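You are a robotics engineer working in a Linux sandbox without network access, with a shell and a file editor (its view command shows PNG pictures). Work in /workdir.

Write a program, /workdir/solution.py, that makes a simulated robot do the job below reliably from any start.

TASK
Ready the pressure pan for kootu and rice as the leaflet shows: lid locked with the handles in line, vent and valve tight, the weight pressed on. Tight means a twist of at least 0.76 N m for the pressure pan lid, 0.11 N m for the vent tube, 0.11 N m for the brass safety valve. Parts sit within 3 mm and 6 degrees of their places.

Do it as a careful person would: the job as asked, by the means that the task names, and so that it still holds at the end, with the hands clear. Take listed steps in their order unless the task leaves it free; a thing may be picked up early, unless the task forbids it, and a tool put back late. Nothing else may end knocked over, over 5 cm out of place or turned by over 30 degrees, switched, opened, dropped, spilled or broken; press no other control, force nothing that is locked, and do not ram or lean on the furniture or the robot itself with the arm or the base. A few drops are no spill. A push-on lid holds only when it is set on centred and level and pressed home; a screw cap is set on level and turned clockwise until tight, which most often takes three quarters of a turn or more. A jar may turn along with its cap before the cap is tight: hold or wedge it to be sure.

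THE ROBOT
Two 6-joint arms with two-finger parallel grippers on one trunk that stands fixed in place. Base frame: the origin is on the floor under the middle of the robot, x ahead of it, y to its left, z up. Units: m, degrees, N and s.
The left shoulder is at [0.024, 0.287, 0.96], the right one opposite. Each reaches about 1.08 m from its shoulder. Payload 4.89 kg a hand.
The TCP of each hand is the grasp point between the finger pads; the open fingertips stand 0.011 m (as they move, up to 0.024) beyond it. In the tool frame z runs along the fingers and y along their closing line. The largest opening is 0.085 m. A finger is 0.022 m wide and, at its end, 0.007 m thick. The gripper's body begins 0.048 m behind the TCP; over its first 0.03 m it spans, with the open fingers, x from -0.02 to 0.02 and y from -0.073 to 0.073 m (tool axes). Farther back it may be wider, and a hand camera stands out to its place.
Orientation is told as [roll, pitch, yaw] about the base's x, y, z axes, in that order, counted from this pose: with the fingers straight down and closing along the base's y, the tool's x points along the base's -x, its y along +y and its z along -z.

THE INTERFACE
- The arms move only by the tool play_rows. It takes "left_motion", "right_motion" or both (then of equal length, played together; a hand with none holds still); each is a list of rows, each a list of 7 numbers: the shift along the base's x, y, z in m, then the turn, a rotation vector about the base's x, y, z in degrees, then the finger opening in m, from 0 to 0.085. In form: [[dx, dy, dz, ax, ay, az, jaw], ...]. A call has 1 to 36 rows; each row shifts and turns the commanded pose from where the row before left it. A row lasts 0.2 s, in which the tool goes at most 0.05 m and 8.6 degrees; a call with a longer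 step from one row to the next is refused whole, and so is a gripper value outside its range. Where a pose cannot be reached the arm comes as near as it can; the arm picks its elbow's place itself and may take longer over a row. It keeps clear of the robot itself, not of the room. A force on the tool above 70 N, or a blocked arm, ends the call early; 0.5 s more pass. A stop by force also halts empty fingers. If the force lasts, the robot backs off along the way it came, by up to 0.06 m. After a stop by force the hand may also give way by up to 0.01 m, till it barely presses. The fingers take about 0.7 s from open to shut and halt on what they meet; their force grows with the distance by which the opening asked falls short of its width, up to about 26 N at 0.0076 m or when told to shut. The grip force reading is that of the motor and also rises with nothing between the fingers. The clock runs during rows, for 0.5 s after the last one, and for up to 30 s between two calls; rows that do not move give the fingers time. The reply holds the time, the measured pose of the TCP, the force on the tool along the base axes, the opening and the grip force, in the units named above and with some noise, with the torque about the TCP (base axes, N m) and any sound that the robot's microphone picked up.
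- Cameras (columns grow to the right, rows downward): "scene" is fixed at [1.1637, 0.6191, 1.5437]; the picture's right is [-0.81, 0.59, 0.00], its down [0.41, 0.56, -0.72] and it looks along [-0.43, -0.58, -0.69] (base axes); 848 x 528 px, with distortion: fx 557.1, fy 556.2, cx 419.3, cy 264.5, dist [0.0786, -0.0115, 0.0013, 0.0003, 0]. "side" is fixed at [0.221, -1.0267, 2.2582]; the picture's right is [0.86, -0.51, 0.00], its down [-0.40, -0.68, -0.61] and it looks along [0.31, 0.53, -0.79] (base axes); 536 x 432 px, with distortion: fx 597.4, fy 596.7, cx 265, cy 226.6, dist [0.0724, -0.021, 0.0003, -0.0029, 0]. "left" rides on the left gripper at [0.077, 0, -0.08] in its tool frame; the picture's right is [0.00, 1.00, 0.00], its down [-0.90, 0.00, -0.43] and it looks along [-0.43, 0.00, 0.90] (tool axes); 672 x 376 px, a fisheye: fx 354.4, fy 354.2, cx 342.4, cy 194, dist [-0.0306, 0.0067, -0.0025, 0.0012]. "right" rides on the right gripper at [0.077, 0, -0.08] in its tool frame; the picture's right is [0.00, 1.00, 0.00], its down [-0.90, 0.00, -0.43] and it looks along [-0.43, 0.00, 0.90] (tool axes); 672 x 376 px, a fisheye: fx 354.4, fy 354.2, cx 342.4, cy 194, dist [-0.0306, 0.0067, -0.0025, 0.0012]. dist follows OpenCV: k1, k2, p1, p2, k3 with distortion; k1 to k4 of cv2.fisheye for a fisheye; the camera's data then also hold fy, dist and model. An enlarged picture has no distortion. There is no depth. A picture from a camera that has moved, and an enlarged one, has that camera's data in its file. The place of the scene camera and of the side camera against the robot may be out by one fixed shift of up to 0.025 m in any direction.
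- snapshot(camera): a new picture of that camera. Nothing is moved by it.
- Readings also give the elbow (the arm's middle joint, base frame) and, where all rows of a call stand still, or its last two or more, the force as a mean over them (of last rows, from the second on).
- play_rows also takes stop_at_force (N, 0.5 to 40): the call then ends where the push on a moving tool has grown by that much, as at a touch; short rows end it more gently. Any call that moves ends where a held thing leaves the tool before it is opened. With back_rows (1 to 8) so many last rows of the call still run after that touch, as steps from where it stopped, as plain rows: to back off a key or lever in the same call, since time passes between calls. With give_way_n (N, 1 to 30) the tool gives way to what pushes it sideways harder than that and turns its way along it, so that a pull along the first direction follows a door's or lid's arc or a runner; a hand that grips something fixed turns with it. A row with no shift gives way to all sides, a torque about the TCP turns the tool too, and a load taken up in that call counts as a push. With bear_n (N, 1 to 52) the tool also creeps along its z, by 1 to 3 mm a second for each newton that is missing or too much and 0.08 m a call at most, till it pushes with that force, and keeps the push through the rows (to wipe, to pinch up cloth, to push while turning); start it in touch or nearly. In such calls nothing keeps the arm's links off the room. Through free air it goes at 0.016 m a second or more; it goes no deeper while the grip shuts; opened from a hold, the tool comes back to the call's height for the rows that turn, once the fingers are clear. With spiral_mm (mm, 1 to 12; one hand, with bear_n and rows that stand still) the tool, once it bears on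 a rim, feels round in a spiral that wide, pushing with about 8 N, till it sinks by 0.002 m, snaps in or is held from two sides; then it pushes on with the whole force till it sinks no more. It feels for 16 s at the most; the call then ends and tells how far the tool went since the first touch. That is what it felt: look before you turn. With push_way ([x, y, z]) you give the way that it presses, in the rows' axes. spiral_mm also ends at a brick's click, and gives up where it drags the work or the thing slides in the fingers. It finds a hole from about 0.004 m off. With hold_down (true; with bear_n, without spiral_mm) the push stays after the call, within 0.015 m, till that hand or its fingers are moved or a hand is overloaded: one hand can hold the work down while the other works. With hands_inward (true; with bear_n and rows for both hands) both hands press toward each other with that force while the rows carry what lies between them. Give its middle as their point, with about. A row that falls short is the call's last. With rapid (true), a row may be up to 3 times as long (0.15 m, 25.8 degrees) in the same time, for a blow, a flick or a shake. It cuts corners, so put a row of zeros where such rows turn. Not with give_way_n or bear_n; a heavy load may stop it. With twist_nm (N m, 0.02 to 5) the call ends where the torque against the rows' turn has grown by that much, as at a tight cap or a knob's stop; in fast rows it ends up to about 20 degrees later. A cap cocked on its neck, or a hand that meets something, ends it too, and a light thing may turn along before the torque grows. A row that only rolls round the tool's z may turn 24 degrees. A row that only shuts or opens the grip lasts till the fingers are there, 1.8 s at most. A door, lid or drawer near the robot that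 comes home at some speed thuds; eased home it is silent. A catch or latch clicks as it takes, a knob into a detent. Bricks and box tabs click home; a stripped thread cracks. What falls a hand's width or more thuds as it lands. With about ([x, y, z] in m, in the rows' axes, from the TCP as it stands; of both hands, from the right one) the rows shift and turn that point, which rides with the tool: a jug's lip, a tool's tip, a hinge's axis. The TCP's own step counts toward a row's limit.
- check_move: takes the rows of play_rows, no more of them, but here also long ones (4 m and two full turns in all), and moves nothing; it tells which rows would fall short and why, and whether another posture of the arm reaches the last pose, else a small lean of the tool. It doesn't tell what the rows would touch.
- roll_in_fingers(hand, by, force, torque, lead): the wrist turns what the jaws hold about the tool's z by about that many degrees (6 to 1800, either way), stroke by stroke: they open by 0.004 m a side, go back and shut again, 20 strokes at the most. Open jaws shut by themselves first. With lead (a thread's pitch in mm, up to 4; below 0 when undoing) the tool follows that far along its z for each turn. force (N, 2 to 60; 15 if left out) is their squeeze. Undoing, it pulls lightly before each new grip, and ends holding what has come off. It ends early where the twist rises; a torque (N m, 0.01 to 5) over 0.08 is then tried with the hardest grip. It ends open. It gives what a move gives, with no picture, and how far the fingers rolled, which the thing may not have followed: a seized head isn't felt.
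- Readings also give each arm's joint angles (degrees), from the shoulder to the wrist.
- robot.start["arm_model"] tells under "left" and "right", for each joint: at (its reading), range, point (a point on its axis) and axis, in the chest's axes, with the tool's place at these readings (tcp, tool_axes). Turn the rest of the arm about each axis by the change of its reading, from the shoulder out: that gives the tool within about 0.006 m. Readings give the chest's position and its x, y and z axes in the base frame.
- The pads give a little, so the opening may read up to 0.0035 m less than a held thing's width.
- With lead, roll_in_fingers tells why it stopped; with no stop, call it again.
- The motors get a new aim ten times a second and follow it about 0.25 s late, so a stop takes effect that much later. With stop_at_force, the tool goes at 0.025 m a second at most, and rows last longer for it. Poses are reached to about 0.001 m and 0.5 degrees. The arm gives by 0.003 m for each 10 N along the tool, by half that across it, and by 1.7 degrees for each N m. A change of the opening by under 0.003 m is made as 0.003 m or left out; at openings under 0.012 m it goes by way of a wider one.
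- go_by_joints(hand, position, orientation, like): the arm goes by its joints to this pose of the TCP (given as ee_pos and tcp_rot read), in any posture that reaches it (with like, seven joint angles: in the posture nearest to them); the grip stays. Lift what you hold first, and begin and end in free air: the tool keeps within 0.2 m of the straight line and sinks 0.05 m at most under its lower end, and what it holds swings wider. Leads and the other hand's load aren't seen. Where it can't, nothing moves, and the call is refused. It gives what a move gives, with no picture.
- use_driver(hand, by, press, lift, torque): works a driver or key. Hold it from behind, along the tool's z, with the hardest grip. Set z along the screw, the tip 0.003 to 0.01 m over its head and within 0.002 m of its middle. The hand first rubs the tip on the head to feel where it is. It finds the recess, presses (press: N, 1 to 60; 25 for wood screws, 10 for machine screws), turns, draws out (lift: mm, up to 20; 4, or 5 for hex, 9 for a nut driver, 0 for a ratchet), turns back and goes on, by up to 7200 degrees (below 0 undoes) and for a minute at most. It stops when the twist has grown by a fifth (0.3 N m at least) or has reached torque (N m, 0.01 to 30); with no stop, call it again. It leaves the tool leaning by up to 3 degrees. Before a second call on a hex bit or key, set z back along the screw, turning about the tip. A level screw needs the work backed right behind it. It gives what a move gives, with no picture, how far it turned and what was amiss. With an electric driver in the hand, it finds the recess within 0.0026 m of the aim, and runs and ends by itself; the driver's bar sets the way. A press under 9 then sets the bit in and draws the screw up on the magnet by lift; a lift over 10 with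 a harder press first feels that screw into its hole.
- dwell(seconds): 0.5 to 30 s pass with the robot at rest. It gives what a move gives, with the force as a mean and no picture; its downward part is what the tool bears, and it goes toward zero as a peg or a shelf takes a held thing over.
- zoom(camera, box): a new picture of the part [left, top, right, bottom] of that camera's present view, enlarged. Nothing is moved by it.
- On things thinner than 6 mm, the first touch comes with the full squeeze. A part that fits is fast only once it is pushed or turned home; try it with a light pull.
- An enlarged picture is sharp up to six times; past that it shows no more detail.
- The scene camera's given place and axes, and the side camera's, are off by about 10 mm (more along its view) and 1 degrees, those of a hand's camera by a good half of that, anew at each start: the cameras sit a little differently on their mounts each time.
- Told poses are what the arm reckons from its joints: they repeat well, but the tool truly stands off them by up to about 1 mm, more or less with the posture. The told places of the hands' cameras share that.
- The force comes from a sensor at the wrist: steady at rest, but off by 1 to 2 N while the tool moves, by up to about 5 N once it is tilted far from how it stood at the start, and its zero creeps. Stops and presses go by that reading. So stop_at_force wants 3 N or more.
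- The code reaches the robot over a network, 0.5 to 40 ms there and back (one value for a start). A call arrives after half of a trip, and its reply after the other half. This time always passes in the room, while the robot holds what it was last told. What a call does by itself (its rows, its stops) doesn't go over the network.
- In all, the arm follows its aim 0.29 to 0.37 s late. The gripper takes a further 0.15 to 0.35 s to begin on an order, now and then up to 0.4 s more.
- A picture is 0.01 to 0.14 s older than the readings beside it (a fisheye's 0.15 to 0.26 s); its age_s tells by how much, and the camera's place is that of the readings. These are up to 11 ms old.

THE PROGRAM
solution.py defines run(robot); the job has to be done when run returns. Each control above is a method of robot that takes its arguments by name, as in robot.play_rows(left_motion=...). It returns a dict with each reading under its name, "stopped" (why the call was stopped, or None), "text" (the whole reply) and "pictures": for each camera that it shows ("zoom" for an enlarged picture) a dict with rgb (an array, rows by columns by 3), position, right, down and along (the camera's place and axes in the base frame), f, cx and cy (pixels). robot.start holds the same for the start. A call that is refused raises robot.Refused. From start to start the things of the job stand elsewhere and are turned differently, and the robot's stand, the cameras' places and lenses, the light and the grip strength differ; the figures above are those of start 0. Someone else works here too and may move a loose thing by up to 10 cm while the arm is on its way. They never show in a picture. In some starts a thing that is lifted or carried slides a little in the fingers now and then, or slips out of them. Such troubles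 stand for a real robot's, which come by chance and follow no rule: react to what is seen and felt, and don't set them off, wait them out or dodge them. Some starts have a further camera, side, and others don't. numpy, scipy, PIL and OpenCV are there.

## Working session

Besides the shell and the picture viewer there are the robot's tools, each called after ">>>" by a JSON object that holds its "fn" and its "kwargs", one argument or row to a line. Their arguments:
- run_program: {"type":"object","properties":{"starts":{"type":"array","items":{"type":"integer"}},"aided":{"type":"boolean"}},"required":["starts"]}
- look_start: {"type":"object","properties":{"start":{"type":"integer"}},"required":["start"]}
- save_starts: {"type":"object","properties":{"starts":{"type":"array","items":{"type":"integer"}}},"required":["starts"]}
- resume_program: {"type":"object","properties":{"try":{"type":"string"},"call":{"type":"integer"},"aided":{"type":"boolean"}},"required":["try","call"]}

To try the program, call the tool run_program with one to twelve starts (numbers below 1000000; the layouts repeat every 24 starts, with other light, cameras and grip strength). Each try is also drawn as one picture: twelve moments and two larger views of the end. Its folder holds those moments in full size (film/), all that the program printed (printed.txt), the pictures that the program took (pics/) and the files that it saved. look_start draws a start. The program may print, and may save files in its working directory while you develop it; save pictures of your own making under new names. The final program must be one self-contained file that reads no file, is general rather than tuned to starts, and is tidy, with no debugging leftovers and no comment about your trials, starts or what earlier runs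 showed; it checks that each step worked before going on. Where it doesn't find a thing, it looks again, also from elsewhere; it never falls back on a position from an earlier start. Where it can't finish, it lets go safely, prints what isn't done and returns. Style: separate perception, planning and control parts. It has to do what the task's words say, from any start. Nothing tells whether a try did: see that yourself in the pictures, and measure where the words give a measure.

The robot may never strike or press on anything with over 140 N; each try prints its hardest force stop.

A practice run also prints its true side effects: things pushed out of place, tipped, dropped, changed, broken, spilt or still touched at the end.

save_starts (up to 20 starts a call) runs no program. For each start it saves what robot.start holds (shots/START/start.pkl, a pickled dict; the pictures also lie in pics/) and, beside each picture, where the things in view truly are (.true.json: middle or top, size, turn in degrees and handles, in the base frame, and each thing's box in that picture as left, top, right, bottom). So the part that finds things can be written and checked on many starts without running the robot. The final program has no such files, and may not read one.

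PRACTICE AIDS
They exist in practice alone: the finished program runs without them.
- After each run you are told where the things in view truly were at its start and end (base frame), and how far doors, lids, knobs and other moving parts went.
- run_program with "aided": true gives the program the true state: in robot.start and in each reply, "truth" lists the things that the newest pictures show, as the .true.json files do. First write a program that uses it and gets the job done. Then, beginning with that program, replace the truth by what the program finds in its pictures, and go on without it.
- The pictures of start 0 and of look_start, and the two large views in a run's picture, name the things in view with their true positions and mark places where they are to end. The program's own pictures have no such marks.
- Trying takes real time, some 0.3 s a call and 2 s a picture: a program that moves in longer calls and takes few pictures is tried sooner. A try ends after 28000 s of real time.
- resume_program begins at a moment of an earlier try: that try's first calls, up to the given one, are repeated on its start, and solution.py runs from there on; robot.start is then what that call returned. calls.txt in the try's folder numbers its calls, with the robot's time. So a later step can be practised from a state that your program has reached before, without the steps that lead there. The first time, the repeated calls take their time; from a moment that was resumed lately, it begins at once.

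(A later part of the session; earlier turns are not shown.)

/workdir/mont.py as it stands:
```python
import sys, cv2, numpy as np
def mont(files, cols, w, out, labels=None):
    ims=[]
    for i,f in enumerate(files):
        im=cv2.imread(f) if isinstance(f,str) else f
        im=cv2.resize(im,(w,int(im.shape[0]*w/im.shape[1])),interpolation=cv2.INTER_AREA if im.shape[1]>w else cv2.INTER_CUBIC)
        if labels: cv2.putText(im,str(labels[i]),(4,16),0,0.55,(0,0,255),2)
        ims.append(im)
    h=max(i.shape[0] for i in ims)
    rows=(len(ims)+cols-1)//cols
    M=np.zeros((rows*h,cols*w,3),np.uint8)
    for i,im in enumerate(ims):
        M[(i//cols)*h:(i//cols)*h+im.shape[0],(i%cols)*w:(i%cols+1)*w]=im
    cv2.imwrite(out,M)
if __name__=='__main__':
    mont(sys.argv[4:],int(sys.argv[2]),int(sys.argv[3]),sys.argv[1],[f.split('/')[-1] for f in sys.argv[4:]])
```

View /workdir/tmp/a.png

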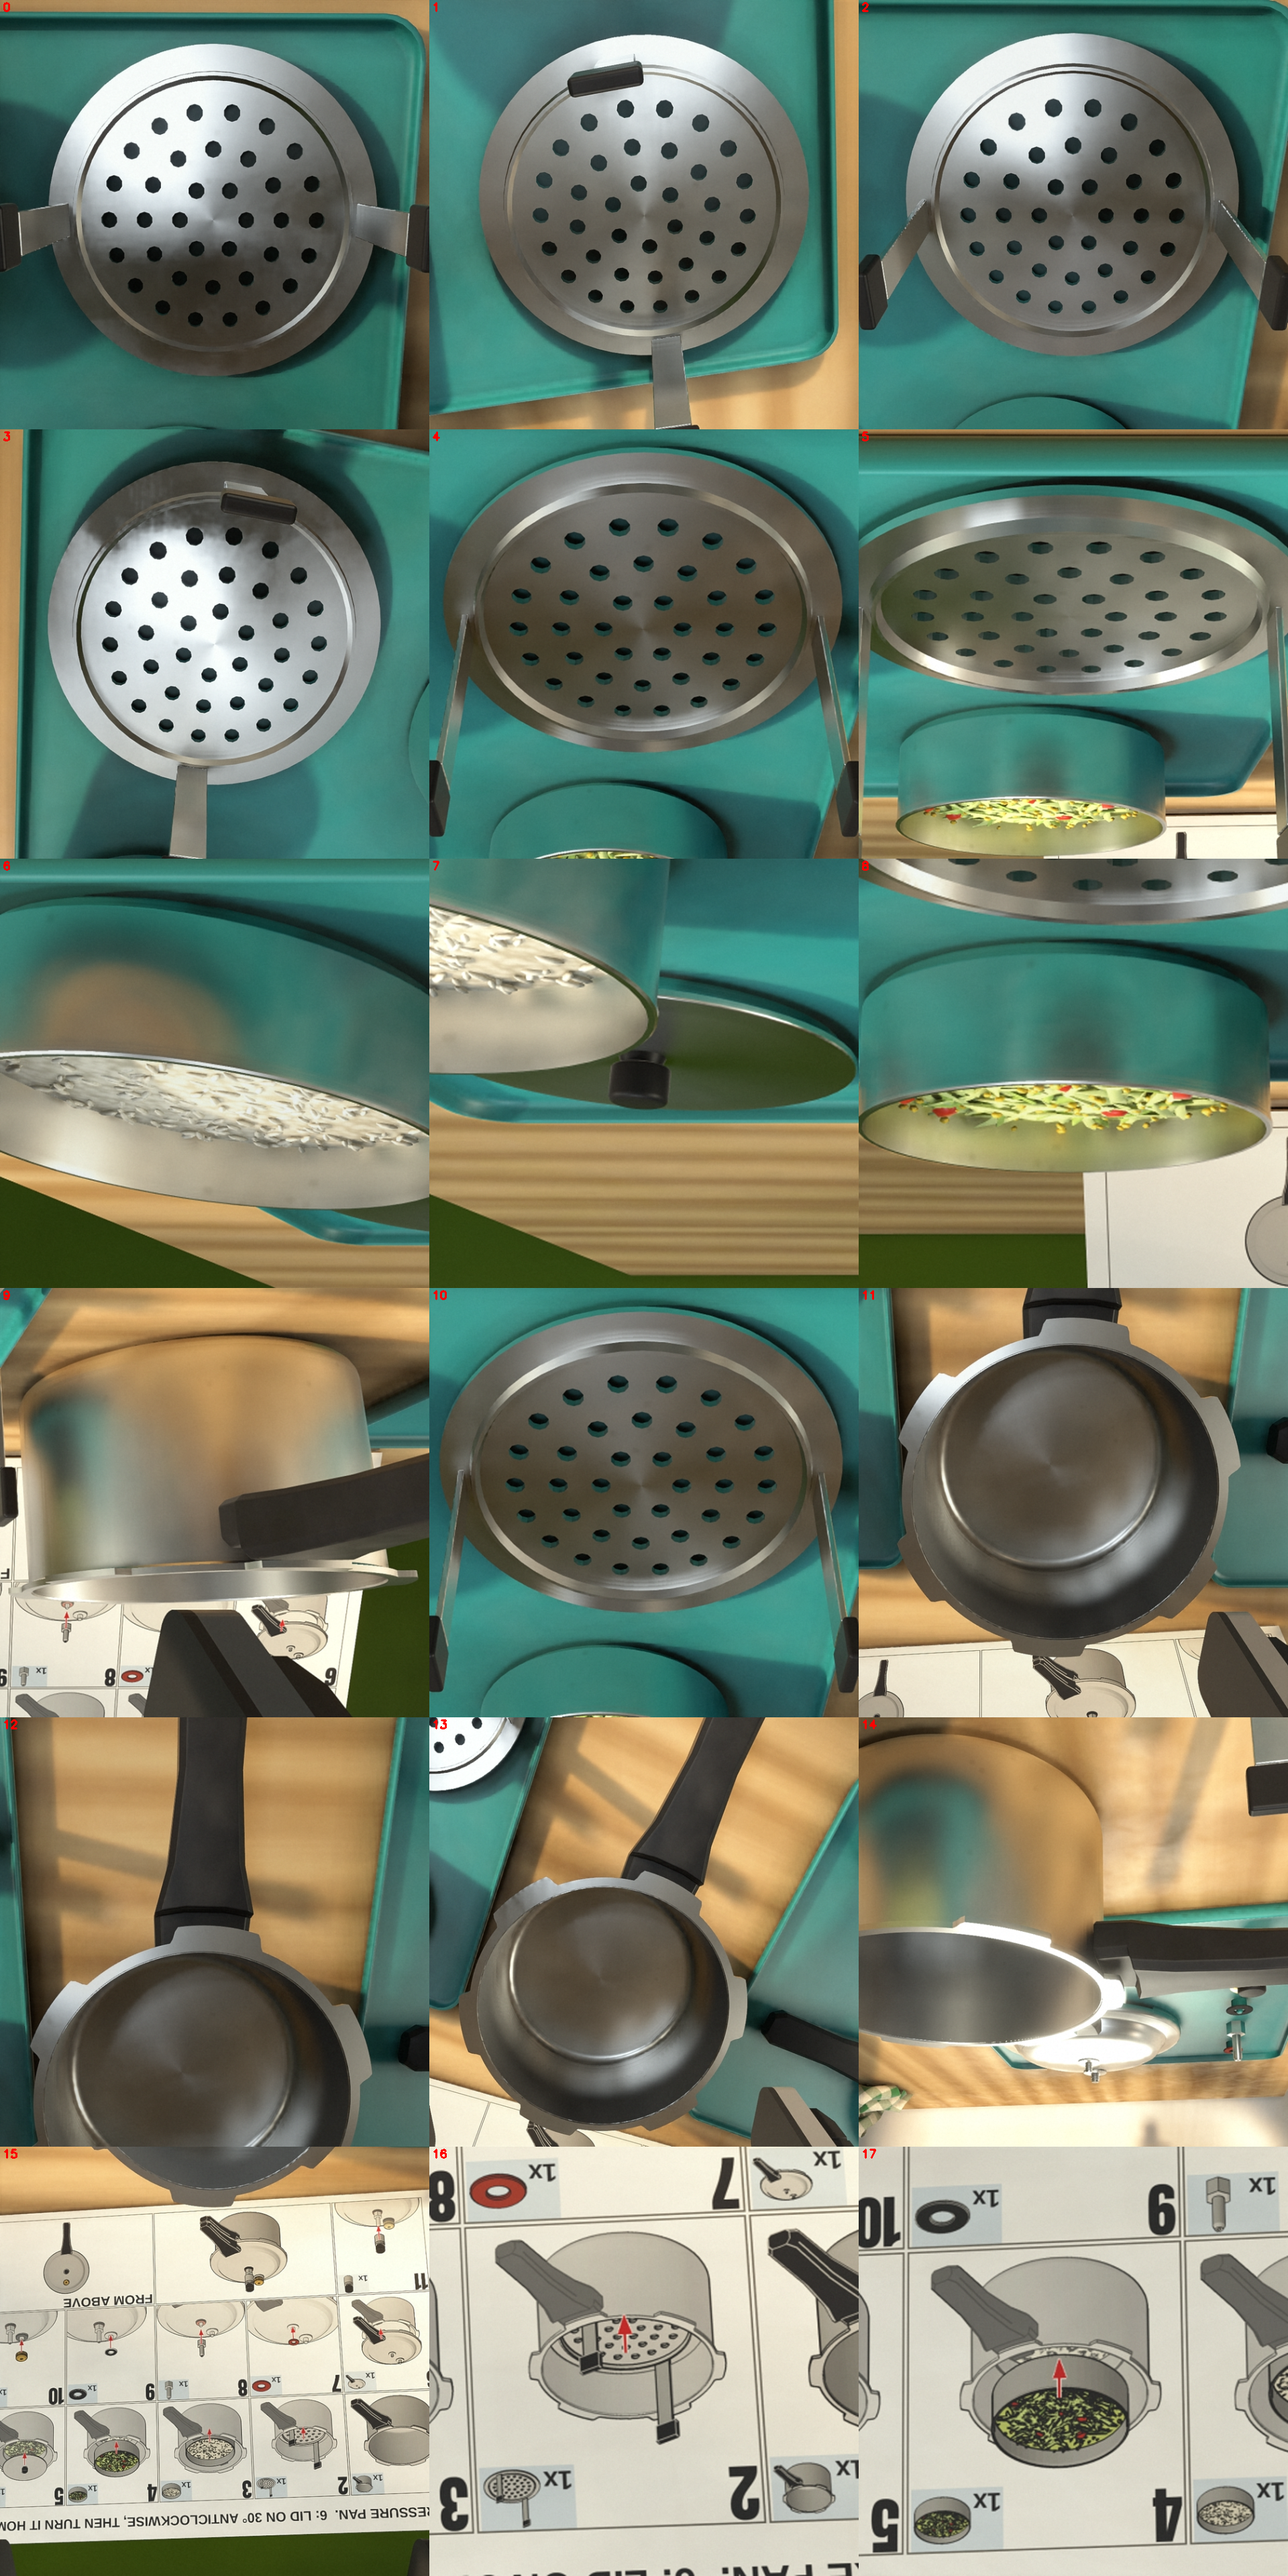

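View /workdir/tmp/b.png

```text
read_image /workdir/tmp/b.png failed: ret.returncode=1, ret.stderr=b'convert: the picture is 1920x4480 pixels; each side may be at most 4096\n'
```

```bash
cd /workdir; python3 -c "
import pickle,cv2
from mont import *
L=pickle.load(open('runs/004_start5/log.pkl','rb'))
im=[l[4]['rgb'][:,:,::-1].copy() for l in L]
mont(im[19:29],5,380,'tmp/a.png',list(range(19,50)))
mont(im[31:],3,640,'tmp/b.png',list(range(31,50)))
"
```

```text
(no output)
```

View /workdir/tmp/a.png

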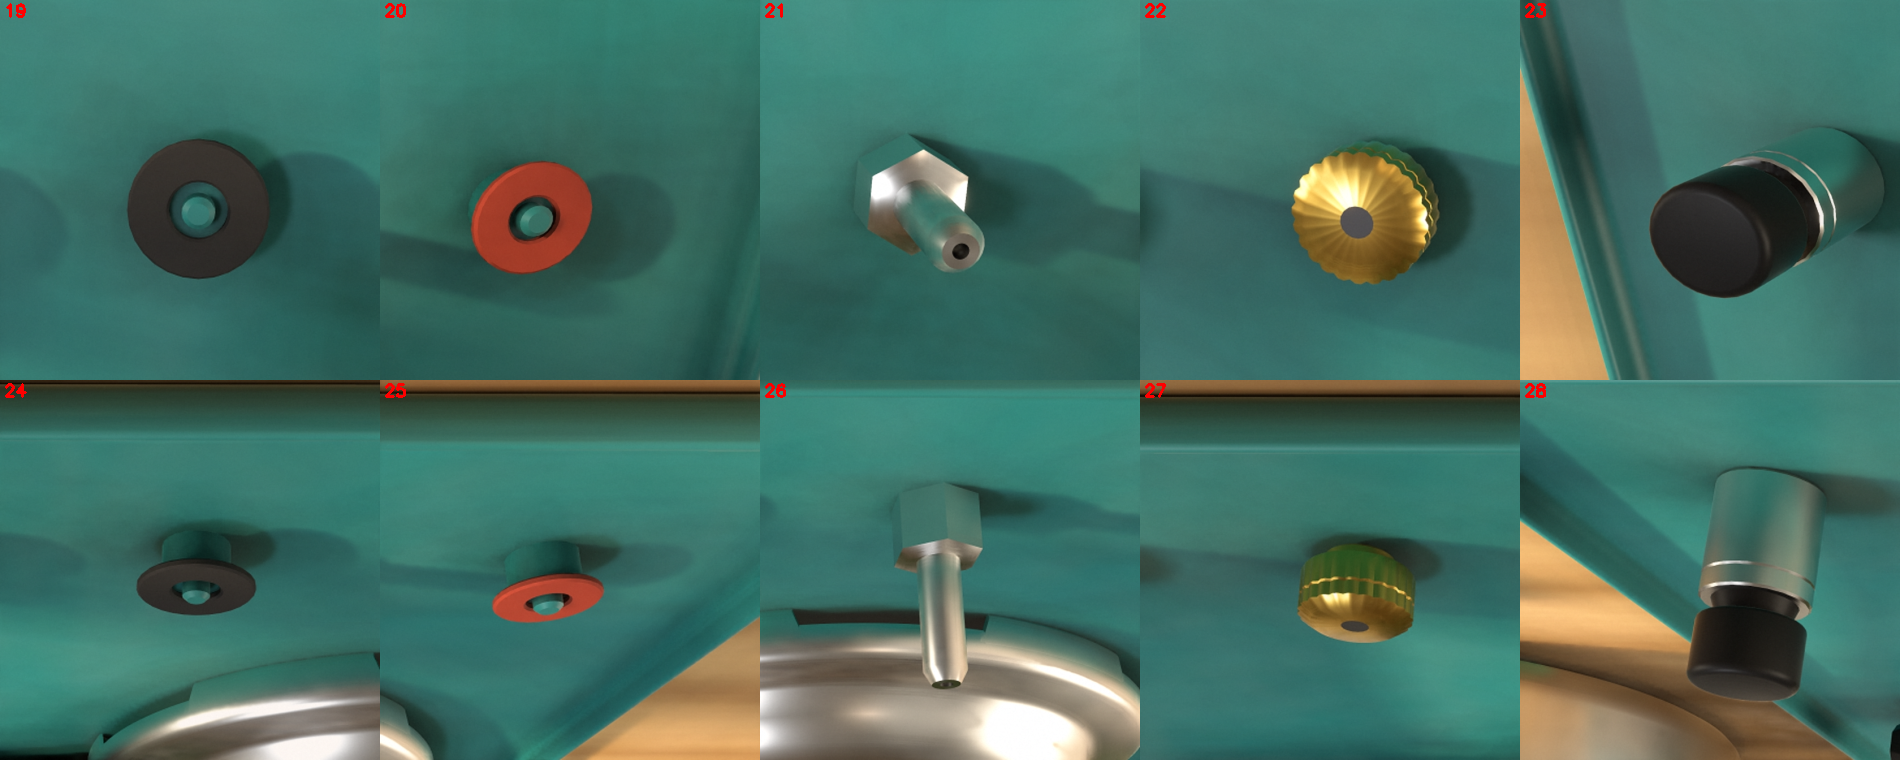

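View /workdir/tmp/b.png

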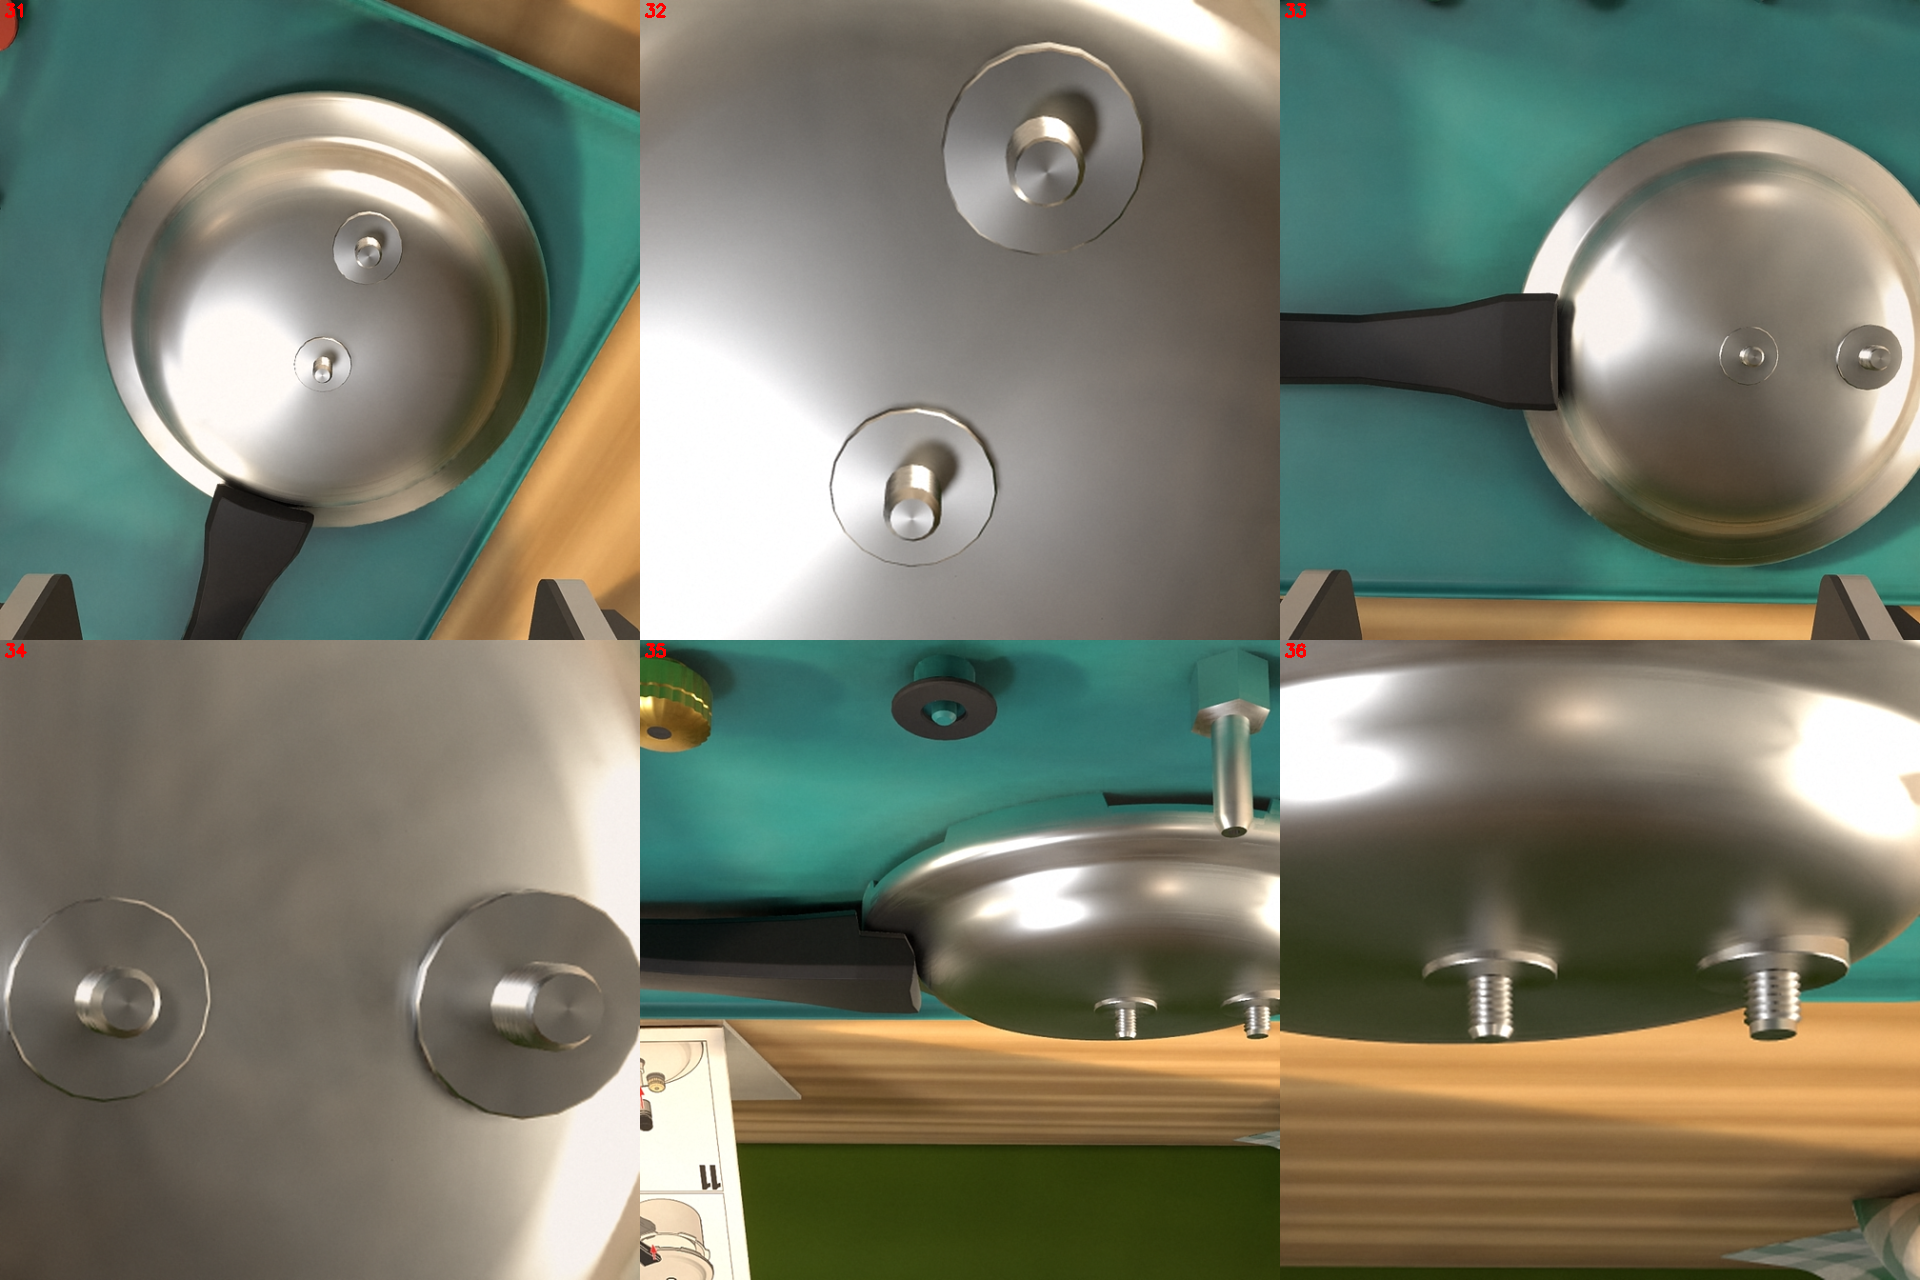

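```bash
cd /workdir; cat > dev/vw.py <<'E'
import numpy as np, cv2, pickle
from scipy.spatial.transform import Rotation as Rot
from scipy.optimize import least_squares
from scipy.ndimage import map_coordinates
np.set_printoptions(precision=4,suppress=True,linewidth=200)
def vec(*a): return np.array(a,float)
def rz(a): return Rot.from_rotvec([0,0,a],degrees=True).as_matrix()
class V:
    def __init__(s,c,d=np.zeros(6)):
        s.c=c; s.rgb=c['rgb']; R=np.c_[c['right'],c['down'],c['along']]; R=Rot.from_matrix(R).as_matrix()
        s.p=c['position']+R@d[:3]; s.R=R@Rot.from_rotvec(d[3:6]).as_matrix(); s.f=c['f']*(1+(d[6] if len(d)>6 else 0)); s.o=vec(c['cx'],c['cy'])
    def proj(s,P):
        q=(np.asarray(P)-s.p)@s.R; return q[...,:2]/q[...,2:]*s.f+s.o
    def ray(s,uv):
        q=(np.asarray(uv)-s.o)/s.f; return np.concatenate([q,np.ones_like(q[...,:1])],-1)@s.R.T
    def hit(s,uv,z):
        r=s.ray(uv); return s.p+r*((z-s.p[2])/r[...,2:])
    def ortho(s,o,ex,ey,xr,yr,res,grid=0.01):
        xs=np.arange(xr[0],xr[1],res); ys=np.arange(yr[1],yr[0],-res)
        P=np.array(o)+xs[None,:,None]*np.array(ex)+ys[:,None,None]*np.array(ey)
        uv=s.proj(P).astype(np.float32); im=cv2.remap(s.rgb,uv[...,0],uv[...,1],cv2.INTER_CUBIC)[:,:,::-1].copy()
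        if grid:
            im=(255*(im/255.)**0.7).astype(np.uint8); ov=im.copy()
            for g in np.arange(np.ceil(xr[0]/grid),xr[1]/grid):
                u=int(round((g*grid-xr[0])/res)); cv2.line(ov,(u,0),(u,9999),(0,0,255),1)
            for g in np.arange(np.ceil(yr[0]/grid),yr[1]/grid):
                u=int(round((yr[1]-g*grid)/res)); cv2.line(ov,(0,u),(9999,u),(0,0,255),1)
            im=cv2.addWeighted(im,0.75,ov,0.25,0)
            for g in np.arange(np.ceil(xr[0]/grid),xr[1]/grid):
                u=int(round((g*grid-xr[0])/res)); cv2.putText(im,'%d'%round(g*grid*1000),(u-10,10),0,0.36,(255,0,255),1)
            for g in np.arange(np.ceil(yr[0]/grid),yr[1]/grid):
                u=int(round((yr[1]-g*grid)/res)); cv2.putText(im,'%d'%round(g*grid*1000),(0,u+4),0,0.36,(255,0,255),1)
        return im
E
cat > dev/cal1.py <<'E'
from vw import *
L=pickle.load(open('../runs/004_start5/log.pkl','rb'))
c0=vec(0.653,-0.215,0.747)
def holes(c,yaw,rr):
    return np.array([c+rz(yaw+360*k/n)@vec(r,0,0) for r,n in zip(rr,(6,12,18)) for k in range(n)])
obs=[]
for i in (0,1,2,3,4,10,5):
    v=V(L[i][4]); im=v.rgb.astype(float); r=im[...,0].astype(np.uint8)
    bg=cv2.morphologyEx(r,cv2.MORPH_CLOSE,cv2.getStructuringElement(cv2.MORPH_ELLIPSE,(51,51)))
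    m=(r<0.62*bg).astype(np.uint8); n,lab,st,cen=cv2.connectedComponentsWithStats(m)
    cen=cen[(st[:,4]>120)&(st[:,4]<900)&(st[:,2]<50)&(st[:,3]<50)]
    W=v.hit(cen,0.747); ok=np.linalg.norm(W-c0,axis=1)<0.062; W=W[ok]; cen=cen[ok]
    mu=W.mean(0); print(i,len(W),mu-c0,np.sort(np.linalg.norm(W-mu,axis=1))[[3,12,25]])
    H=holes(mu,-90,(0.016,0.033,0.05)); D=np.linalg.norm(W[:,None]-H[None],axis=2); j=D.argmin(1); ok=D.min(1)<0.004
    obs.append((i,j[ok],cen[ok]))
for use,fr in ((obs[:6],0),(obs[:4],0),(obs[:6],1)):
    def res(x):
        H=holes(x[7:10],x[10],x[11:14]); d=x[:7]*[1,1,1,1,1,1,fr]
        return np.concatenate([(V(L[i][4],d).proj(H[j])-uv).ravel() for i,j,uv in use]+[x[:7]/0.01])
    s=least_squares(res,np.r_[np.zeros(7),c0,-90,0.016,0.033,0.05],loss='soft_l1',x_scale='jac')
    print(s.x[:3]*1000,np.degrees(s.x[3:6]),s.x[6:],s.fun.std())
    H=holes(s.x[7:10],s.x[10],s.x[11:14])
    for i,j,uv in obs[:6]:
        e=V(L[i][4],s.x[:7]).hit(uv,s.x[9])-H[j]; print('  ',i,e.mean(0)[:2]*1000,e.std(0)[:2]*1000)
    if len(use)==6 and not fr: np.save('calR.npy',s.x[:6])
E
cd dev; python3 cal1.py
```

```text
0 36 [-0.0014 -0.0034  0.    ] [0.0162 0.0335 0.0508]
1 36 [ 0.0032 -0.0015  0.    ] [0.0162 0.0335 0.0508]
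2 36 [-0.0007 -0.0033  0.    ] [0.0162 0.0335 0.0507]
3 36 [-0.003 -0.     0.   ] [0.0162 0.0335 0.0507]
4 36 [ 0.0012 -0.004   0.    ] [0.0162 0.0334 0.0506]
10 36 [ 0.0006 -0.0045  0.    ] [0.0161 0.0332 0.0503]
5 36 [ 0.0047 -0.0042  0.    ] [0.0163 0.0337 0.0509]
[0.3541 0.6932 3.4189] [-0.1342  0.591  -0.1801] [ -0.       0.6532  -0.2152   0.7508 -89.7941   0.0159   0.0327   0.0496] 0.3534285782799587
   0 [ 0.056  -0.0643] [0.0286 0.0371]
   1 [0.0222 0.0123] [0.0575 0.0444]
   2 [-0.1299  0.0674] [0.0462 0.0529]
   3 [ 0.0159 -0.0166] [0.0408 0.0305]
   4 [0.2417 0.0102] [0.1886 0.0594]
   10 [-0.1226 -0.0111] [0.0792 0.0978]
[ 0.9187  2.9826 -5.0139] [0.088  0.4296 0.0374] [  0.       0.6531  -0.2152   0.7499 -90.0572   0.0164   0.0338   0.0513] 0.20095696827845227
   0 [ 0.0004 -0.057 ] [0.0198 0.0328]
   1 [0.0471 0.0075] [0.0558 0.0426]
   2 [-0.0605  0.0906] [0.0375 0.0436]
   3 [ 0.0165 -0.0417] [0.0291 0.0304]
   4 [ 0.3315 -0.1287] [0.1076 0.2144]
   10 [-0.2542 -0.2942] [0.3326 0.3735]
[0.3385 0.68   3.5555] [-0.1706  0.5951 -0.1817] [ -0.0045   0.6532  -0.2152   0.7508 -89.7911   0.0159   0.0329   0.0498] 0.35144945979676706
   0 [ 0.0575 -0.0617] [0.0313 0.0381]
   1 [0.0226 0.0076] [0.0578 0.0475]
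   2 [-0.1285  0.0695] [0.0482 0.0557]
   3 [ 0.0122 -0.0173] [0.0413 0.0328]
   4 [0.2409 0.0114] [0.1869 0.0594]
   10 [-0.1232 -0.0123] [0.0812 0.095 ]
```

```bash
cd /workdir/dev; cat > cal2.py <<'E'
from vw import *
L=pickle.load(open('../runs/004_start5/log.pkl','rb'))
obs=[]
for i,kind in ((20,0),(29,0),(30,0),(25,0),(19,1),(24,1)):
    im=L[i][4]['rgb'].astype(float); im=cv2.GaussianBlur(im,(0,0),0.7)
    m=((im[...,0]-im[...,1]>(20 if kind==0 else -22))&(im[...,0]>0.72*im[...,1])).astype(np.uint8)
    c=max(cv2.findContours(m,cv2.RETR_EXTERNAL,cv2.CHAIN_APPROX_NONE)[0],key=lambda c:cv2.contourArea(c)*(np.linalg.norm(c[:,0].mean(0)-336)<120))
    obs.append((i,kind,c[:,0].astype(float)))
def res(x,pr=0):
    o=[]
    for i,k,c in obs:
        W=V(L[i][4],x[:6]).hit(c,0.754); e=cv2.fitEllipse((W[:,:2]*1000).astype(np.float32)) if pr else 0
        a=W[:,:2]; b=np.roll(a,1,0); cr=(a[:,0]-.6)*(b[:,1]-.4)-(a[:,1]-.4)*(b[:,0]-.6); cen=((a+b-[1.2,.8])*cr[:,None]).sum(0)/(3*cr.sum())+[.6,.4]
        o.append((cen-x[6+2*k:8+2*k])*1000/(0.1 if i not in(24,25) else 0.25))
        if pr: print(i,e)
    return np.concatenate(o+[x[:6]/0.01,[(np.linalg.norm(x[6:8]-x[8:10])-0.07)*1e4]])
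s=least_squares(res,np.r_[np.zeros(6),0.637,0.455,0.637,0.315],x_scale='jac'); print(s.x[:3]*1000,np.degrees(s.x[3:6]),s.x[6:],s.fun); res(s.x,1)
np.save('calL.npy',s.x[:6])
dL=s.x[:6]; dR=np.load('calR.npy')
P=vec(0.751,-0.006,0.74)-rz(179)@vec(0.069,0,0); ex=rz(179)@vec(1,0,0); ey=rz(179)@vec(0,1,0); ez=vec(0,0,1)
a=V(L[11][4],dR).ortho(P+ez*0.112,ex,ey,(-0.11,0.11),(-0.11,0.11),0.0003)
b=V(L[12][4],dR).ortho(P+ez*0.105,ex,ey,(0.06,0.25),(-0.04,0.04),0.0003)
c=V(L[14][4],dR).ortho(P,ex,ez,(0.06,0.25),(0.0,0.14),0.0003)
r=np.vstack([b,c])[:a.shape[0]]
cv2.imwrite('../tmp/a.png',np.hstack([a[:len(r)],r]))
LC=vec(0.797,0.316+0.0645,0.744); ex=vec(0,-1,0); ey=vec(1,0,0)
a=V(L[33][4],dL).ortho(LC+ez*0.035,ex,ey,(-0.07,0.22),(-0.035,0.035),0.0002)
b=V(L[35][4],dL).ortho(LC,ex,ez,(-0.07,0.22),(-0.02,0.06),0.0002)
c=[V(L[i][4],dL).ortho(vec(0.637,y,0.744),ex,ez,(-0.0145,0.0145),(-0.008,0.052),0.0001,0.005) for i,y in ((25,.455),(26,.385),(24,.315),(27,.245),(28,.175))]
c=np.hstack(c); w=min(c.shape[1],a.shape[1])
cv2.imwrite('../tmp/b.png',np.vstack([a[:,:w],b[:,:w],c[:,:w]]))
E
python3 cal2.py
```

```text
[  3.2081 -29.885  198.0617] [ 6.1615 41.3654  4.8594] [0.6315 0.4518 0.6268 0.3726] [ -64.0995  -31.5344   28.0614   25.2714   84.39     56.7483 -109.8218  105.9101   19.3642 -117.1717  -62.019    58.9345    0.3208   -2.9885   19.8062   10.7539   72.1962    8.4812   93.5278]
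20 ((625.0796508789062, 448.6248779296875), (10.130361557006836, 26.92422866821289), 0.921306312084198)
29 ((634.2952270507812, 454.306396484375), (0.027187149971723557, 0.03769237920641899), 62.097808837890625)
30 ((639.9281005859375, 457.4541015625), (0.004156659357249737, 0.005717065650969744), 102.2975845336914)
25 ((604.0361328125, 478.2513122558594), (9.610024452209473, 25.436744689941406), 173.40948486328125)
19 ((628.785400390625, 360.84521484375), (6.144725322723389, 8.571903228759766), 172.33294677734375)
24 ((611.3457641601562, 387.2980651855469), (6.756314277648926, 12.927847862243652), 162.39865112304688)
```

View /workdir/tmp/a.png

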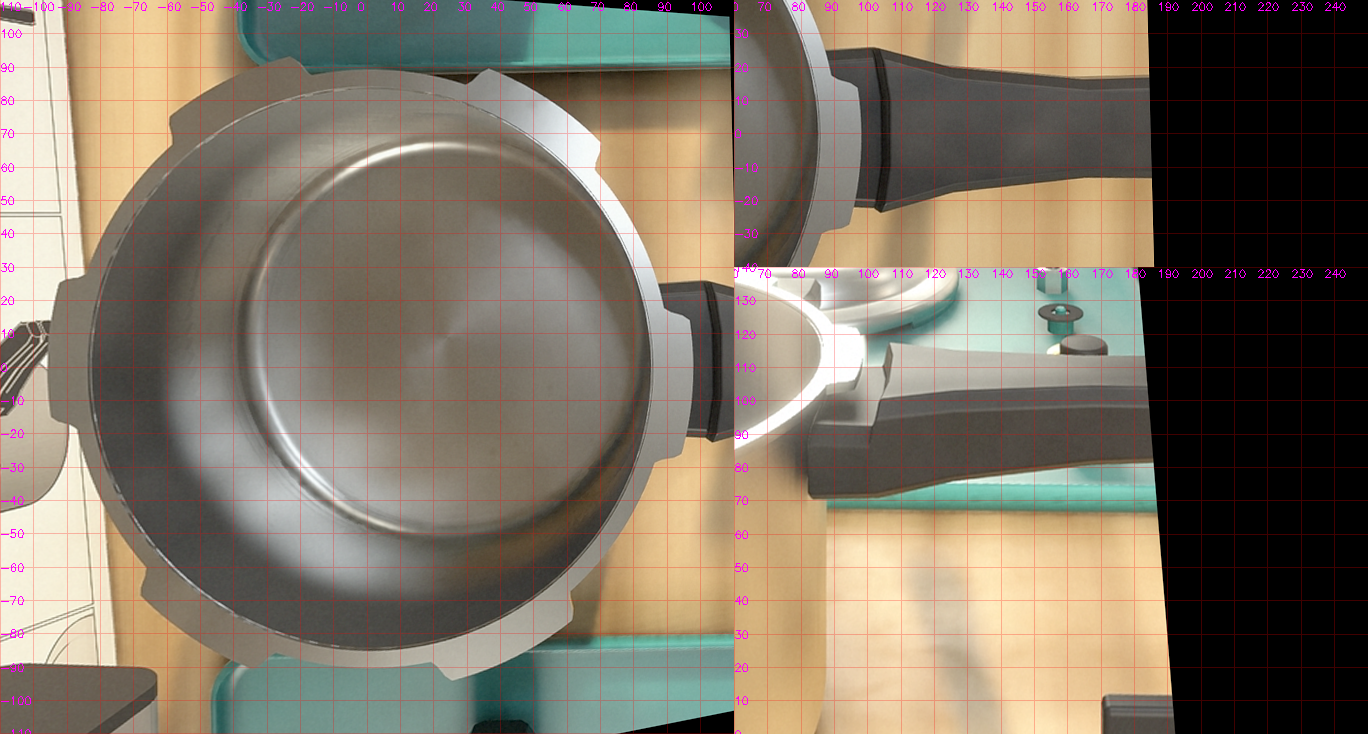

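View /workdir/tmp/b.png

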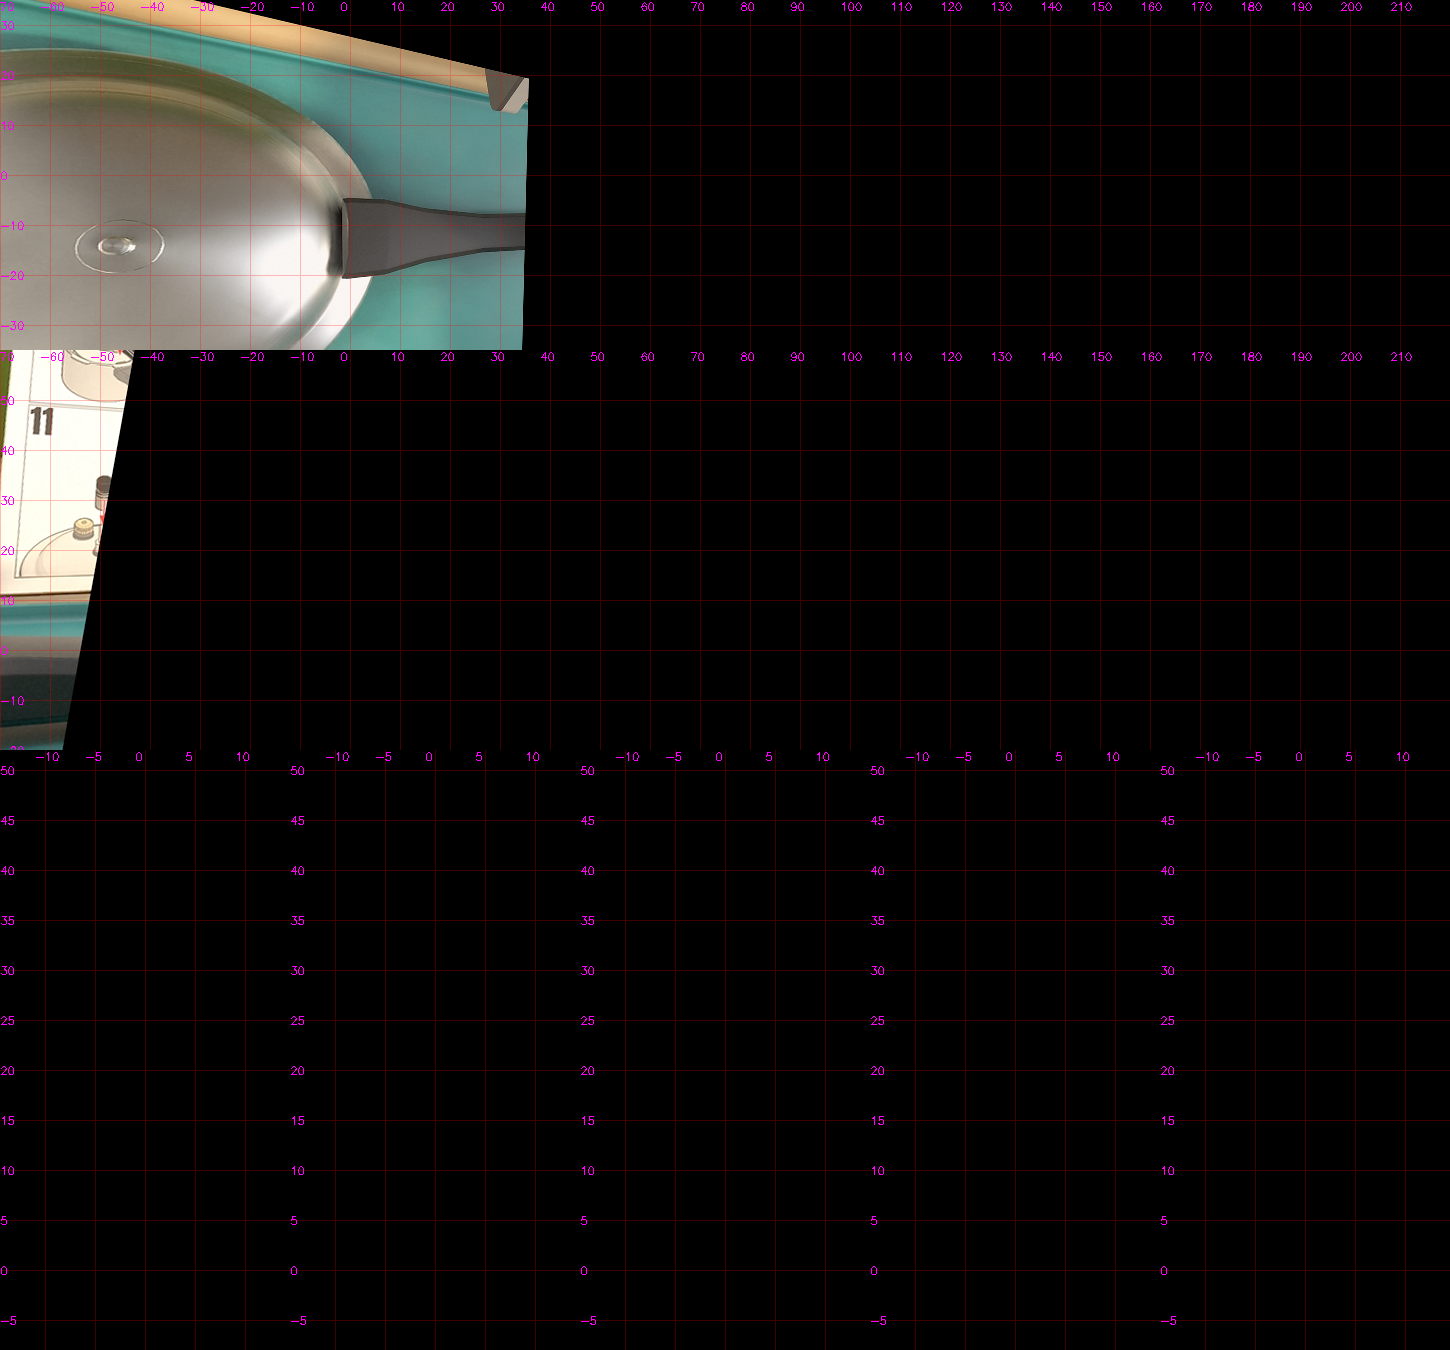

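```bash
cd /workdir/dev; python3 - <<'E'
from vw import *
L=pickle.load(open('../runs/004_start5/log.pkl','rb'))
for i in (20,29,30,19,24): print(i,L[i][4]['rgb'][370,200:500:20].tolist())
import sys; sys.path.append('..')
from mont import *
mont([L[i][4]['rgb'][:,:,::-1].copy() for i in (29,30)],2,300,'../tmp/a.png')
E
```

```text
20 [[168, 63, 43], [160, 58, 40], [13, 26, 22], [28, 81, 69], [57, 117, 103], [28, 45, 40], [157, 59, 41], [158, 59, 40], [156, 58, 38], [39, 69, 61], [40, 72, 62], [42, 78, 69], [43, 80, 72], [44, 81, 73], [44, 83, 76]]
29 [[55, 107, 104], [54, 104, 100], [90, 82, 74], [192, 74, 52], [188, 72, 52], [186, 69, 49], [31, 60, 58], [71, 150, 137], [71, 153, 141], [41, 67, 62], [165, 66, 48], [181, 69, 49], [182, 70, 50], [168, 62, 43], [67, 124, 115]]
30 [[88, 140, 131], [132, 115, 104], [191, 75, 55], [191, 74, 54], [192, 76, 55], [62, 81, 80], [75, 142, 133], [76, 143, 135], [58, 90, 80], [173, 68, 50], [194, 75, 53], [193, 75, 54], [133, 48, 32], [77, 115, 112], [74, 116, 113]]
19 [[53, 100, 93], [50, 93, 87], [49, 46, 43], [50, 47, 43], [50, 48, 43], [14, 26, 22], [37, 72, 70], [56, 121, 114], [57, 123, 114], [46, 79, 70], [35, 57, 58], [50, 46, 42], [51, 46, 42], [51, 46, 42], [24, 55, 49]]
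24 [[52, 111, 102], [57, 111, 103], [59, 101, 93], [52, 48, 44], [50, 46, 42], [43, 41, 39], [24, 59, 57], [22, 69, 61], [20, 51, 44], [19, 47, 44], [53, 49, 45], [51, 47, 42], [49, 44, 41], [47, 107, 100], [48, 108, 101]]
```

View /workdir/tmp/a.png

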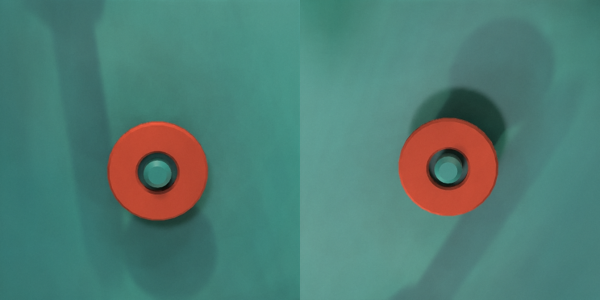

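```bash
cd /workdir/dev; python3 - <<'E'
s=open('cal2.py').read()
a=s.index('def res'); b=s.index("np.save('calL")
s=s[:a]+'''
ob=[]
for i,k,c in obs:
    v=V(L[i][4]); W=v.hit(c,0.754); e=cv2.fitEllipse((W[:,:2]*1000).astype(np.float32)); print(i,e); ob.append((i,k,v.proj(vec(e[0][0]/1000,e[0][1]/1000,0.754))))
def res(x):
    return np.concatenate([V(L[i][4],x[:6]).proj(vec(*x[6+2*k:8+2*k],0.754))-uv for i,k,uv in ob]+[x[:6]/0.005,[(np.linalg.norm(x[6:8]-x[8:10])-0.14)*1e4]])
s=least_squares(res,np.r_[np.zeros(6),0.637,0.455,0.637,0.315],x_scale='jac'); print(s.x[:3]*1000,np.degrees(s.x[3:6]),s.x[6:],s.fun)
'''+s[b:]
open('cal2.py','w').write(s)
E
python3 cal2.py
```

```text
20 ((640.6515502929688, 451.1285400390625), (21.29892349243164, 22.064680099487305), 155.64808654785156)
29 ((637.5144653320312, 458.2498779296875), (20.808834075927734, 21.14704132080078), 171.6149139404297)
30 ((637.3855590820312, 452.318115234375), (20.838224411010742, 21.093395233154297), 21.118404388427734)
25 ((647.452392578125, 456.2294616699219), (22.200241088867188, 26.1545352935791), 120.80647277832031)
19 ((639.8817138671875, 315.7597351074219), (24.813995361328125, 25.015357971191406), 115.42772674560547)
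24 ((644.6476440429688, 316.4053039550781), (25.697006225585938, 28.56715202331543), 95.82222747802734)
[  1.905   -0.901  -11.1874] [ 0.1974 -0.4442 -0.4897] [0.6363 0.4553 0.6365 0.3154] [-0.6812  0.6401  0.2966  0.1723  0.3299 -0.2722  1.0305 -0.9779  0.2455 -0.2314 -1.3342  0.6511  0.381  -0.1802 -2.2375  0.6889 -1.5507 -1.7093 -0.8484]
```

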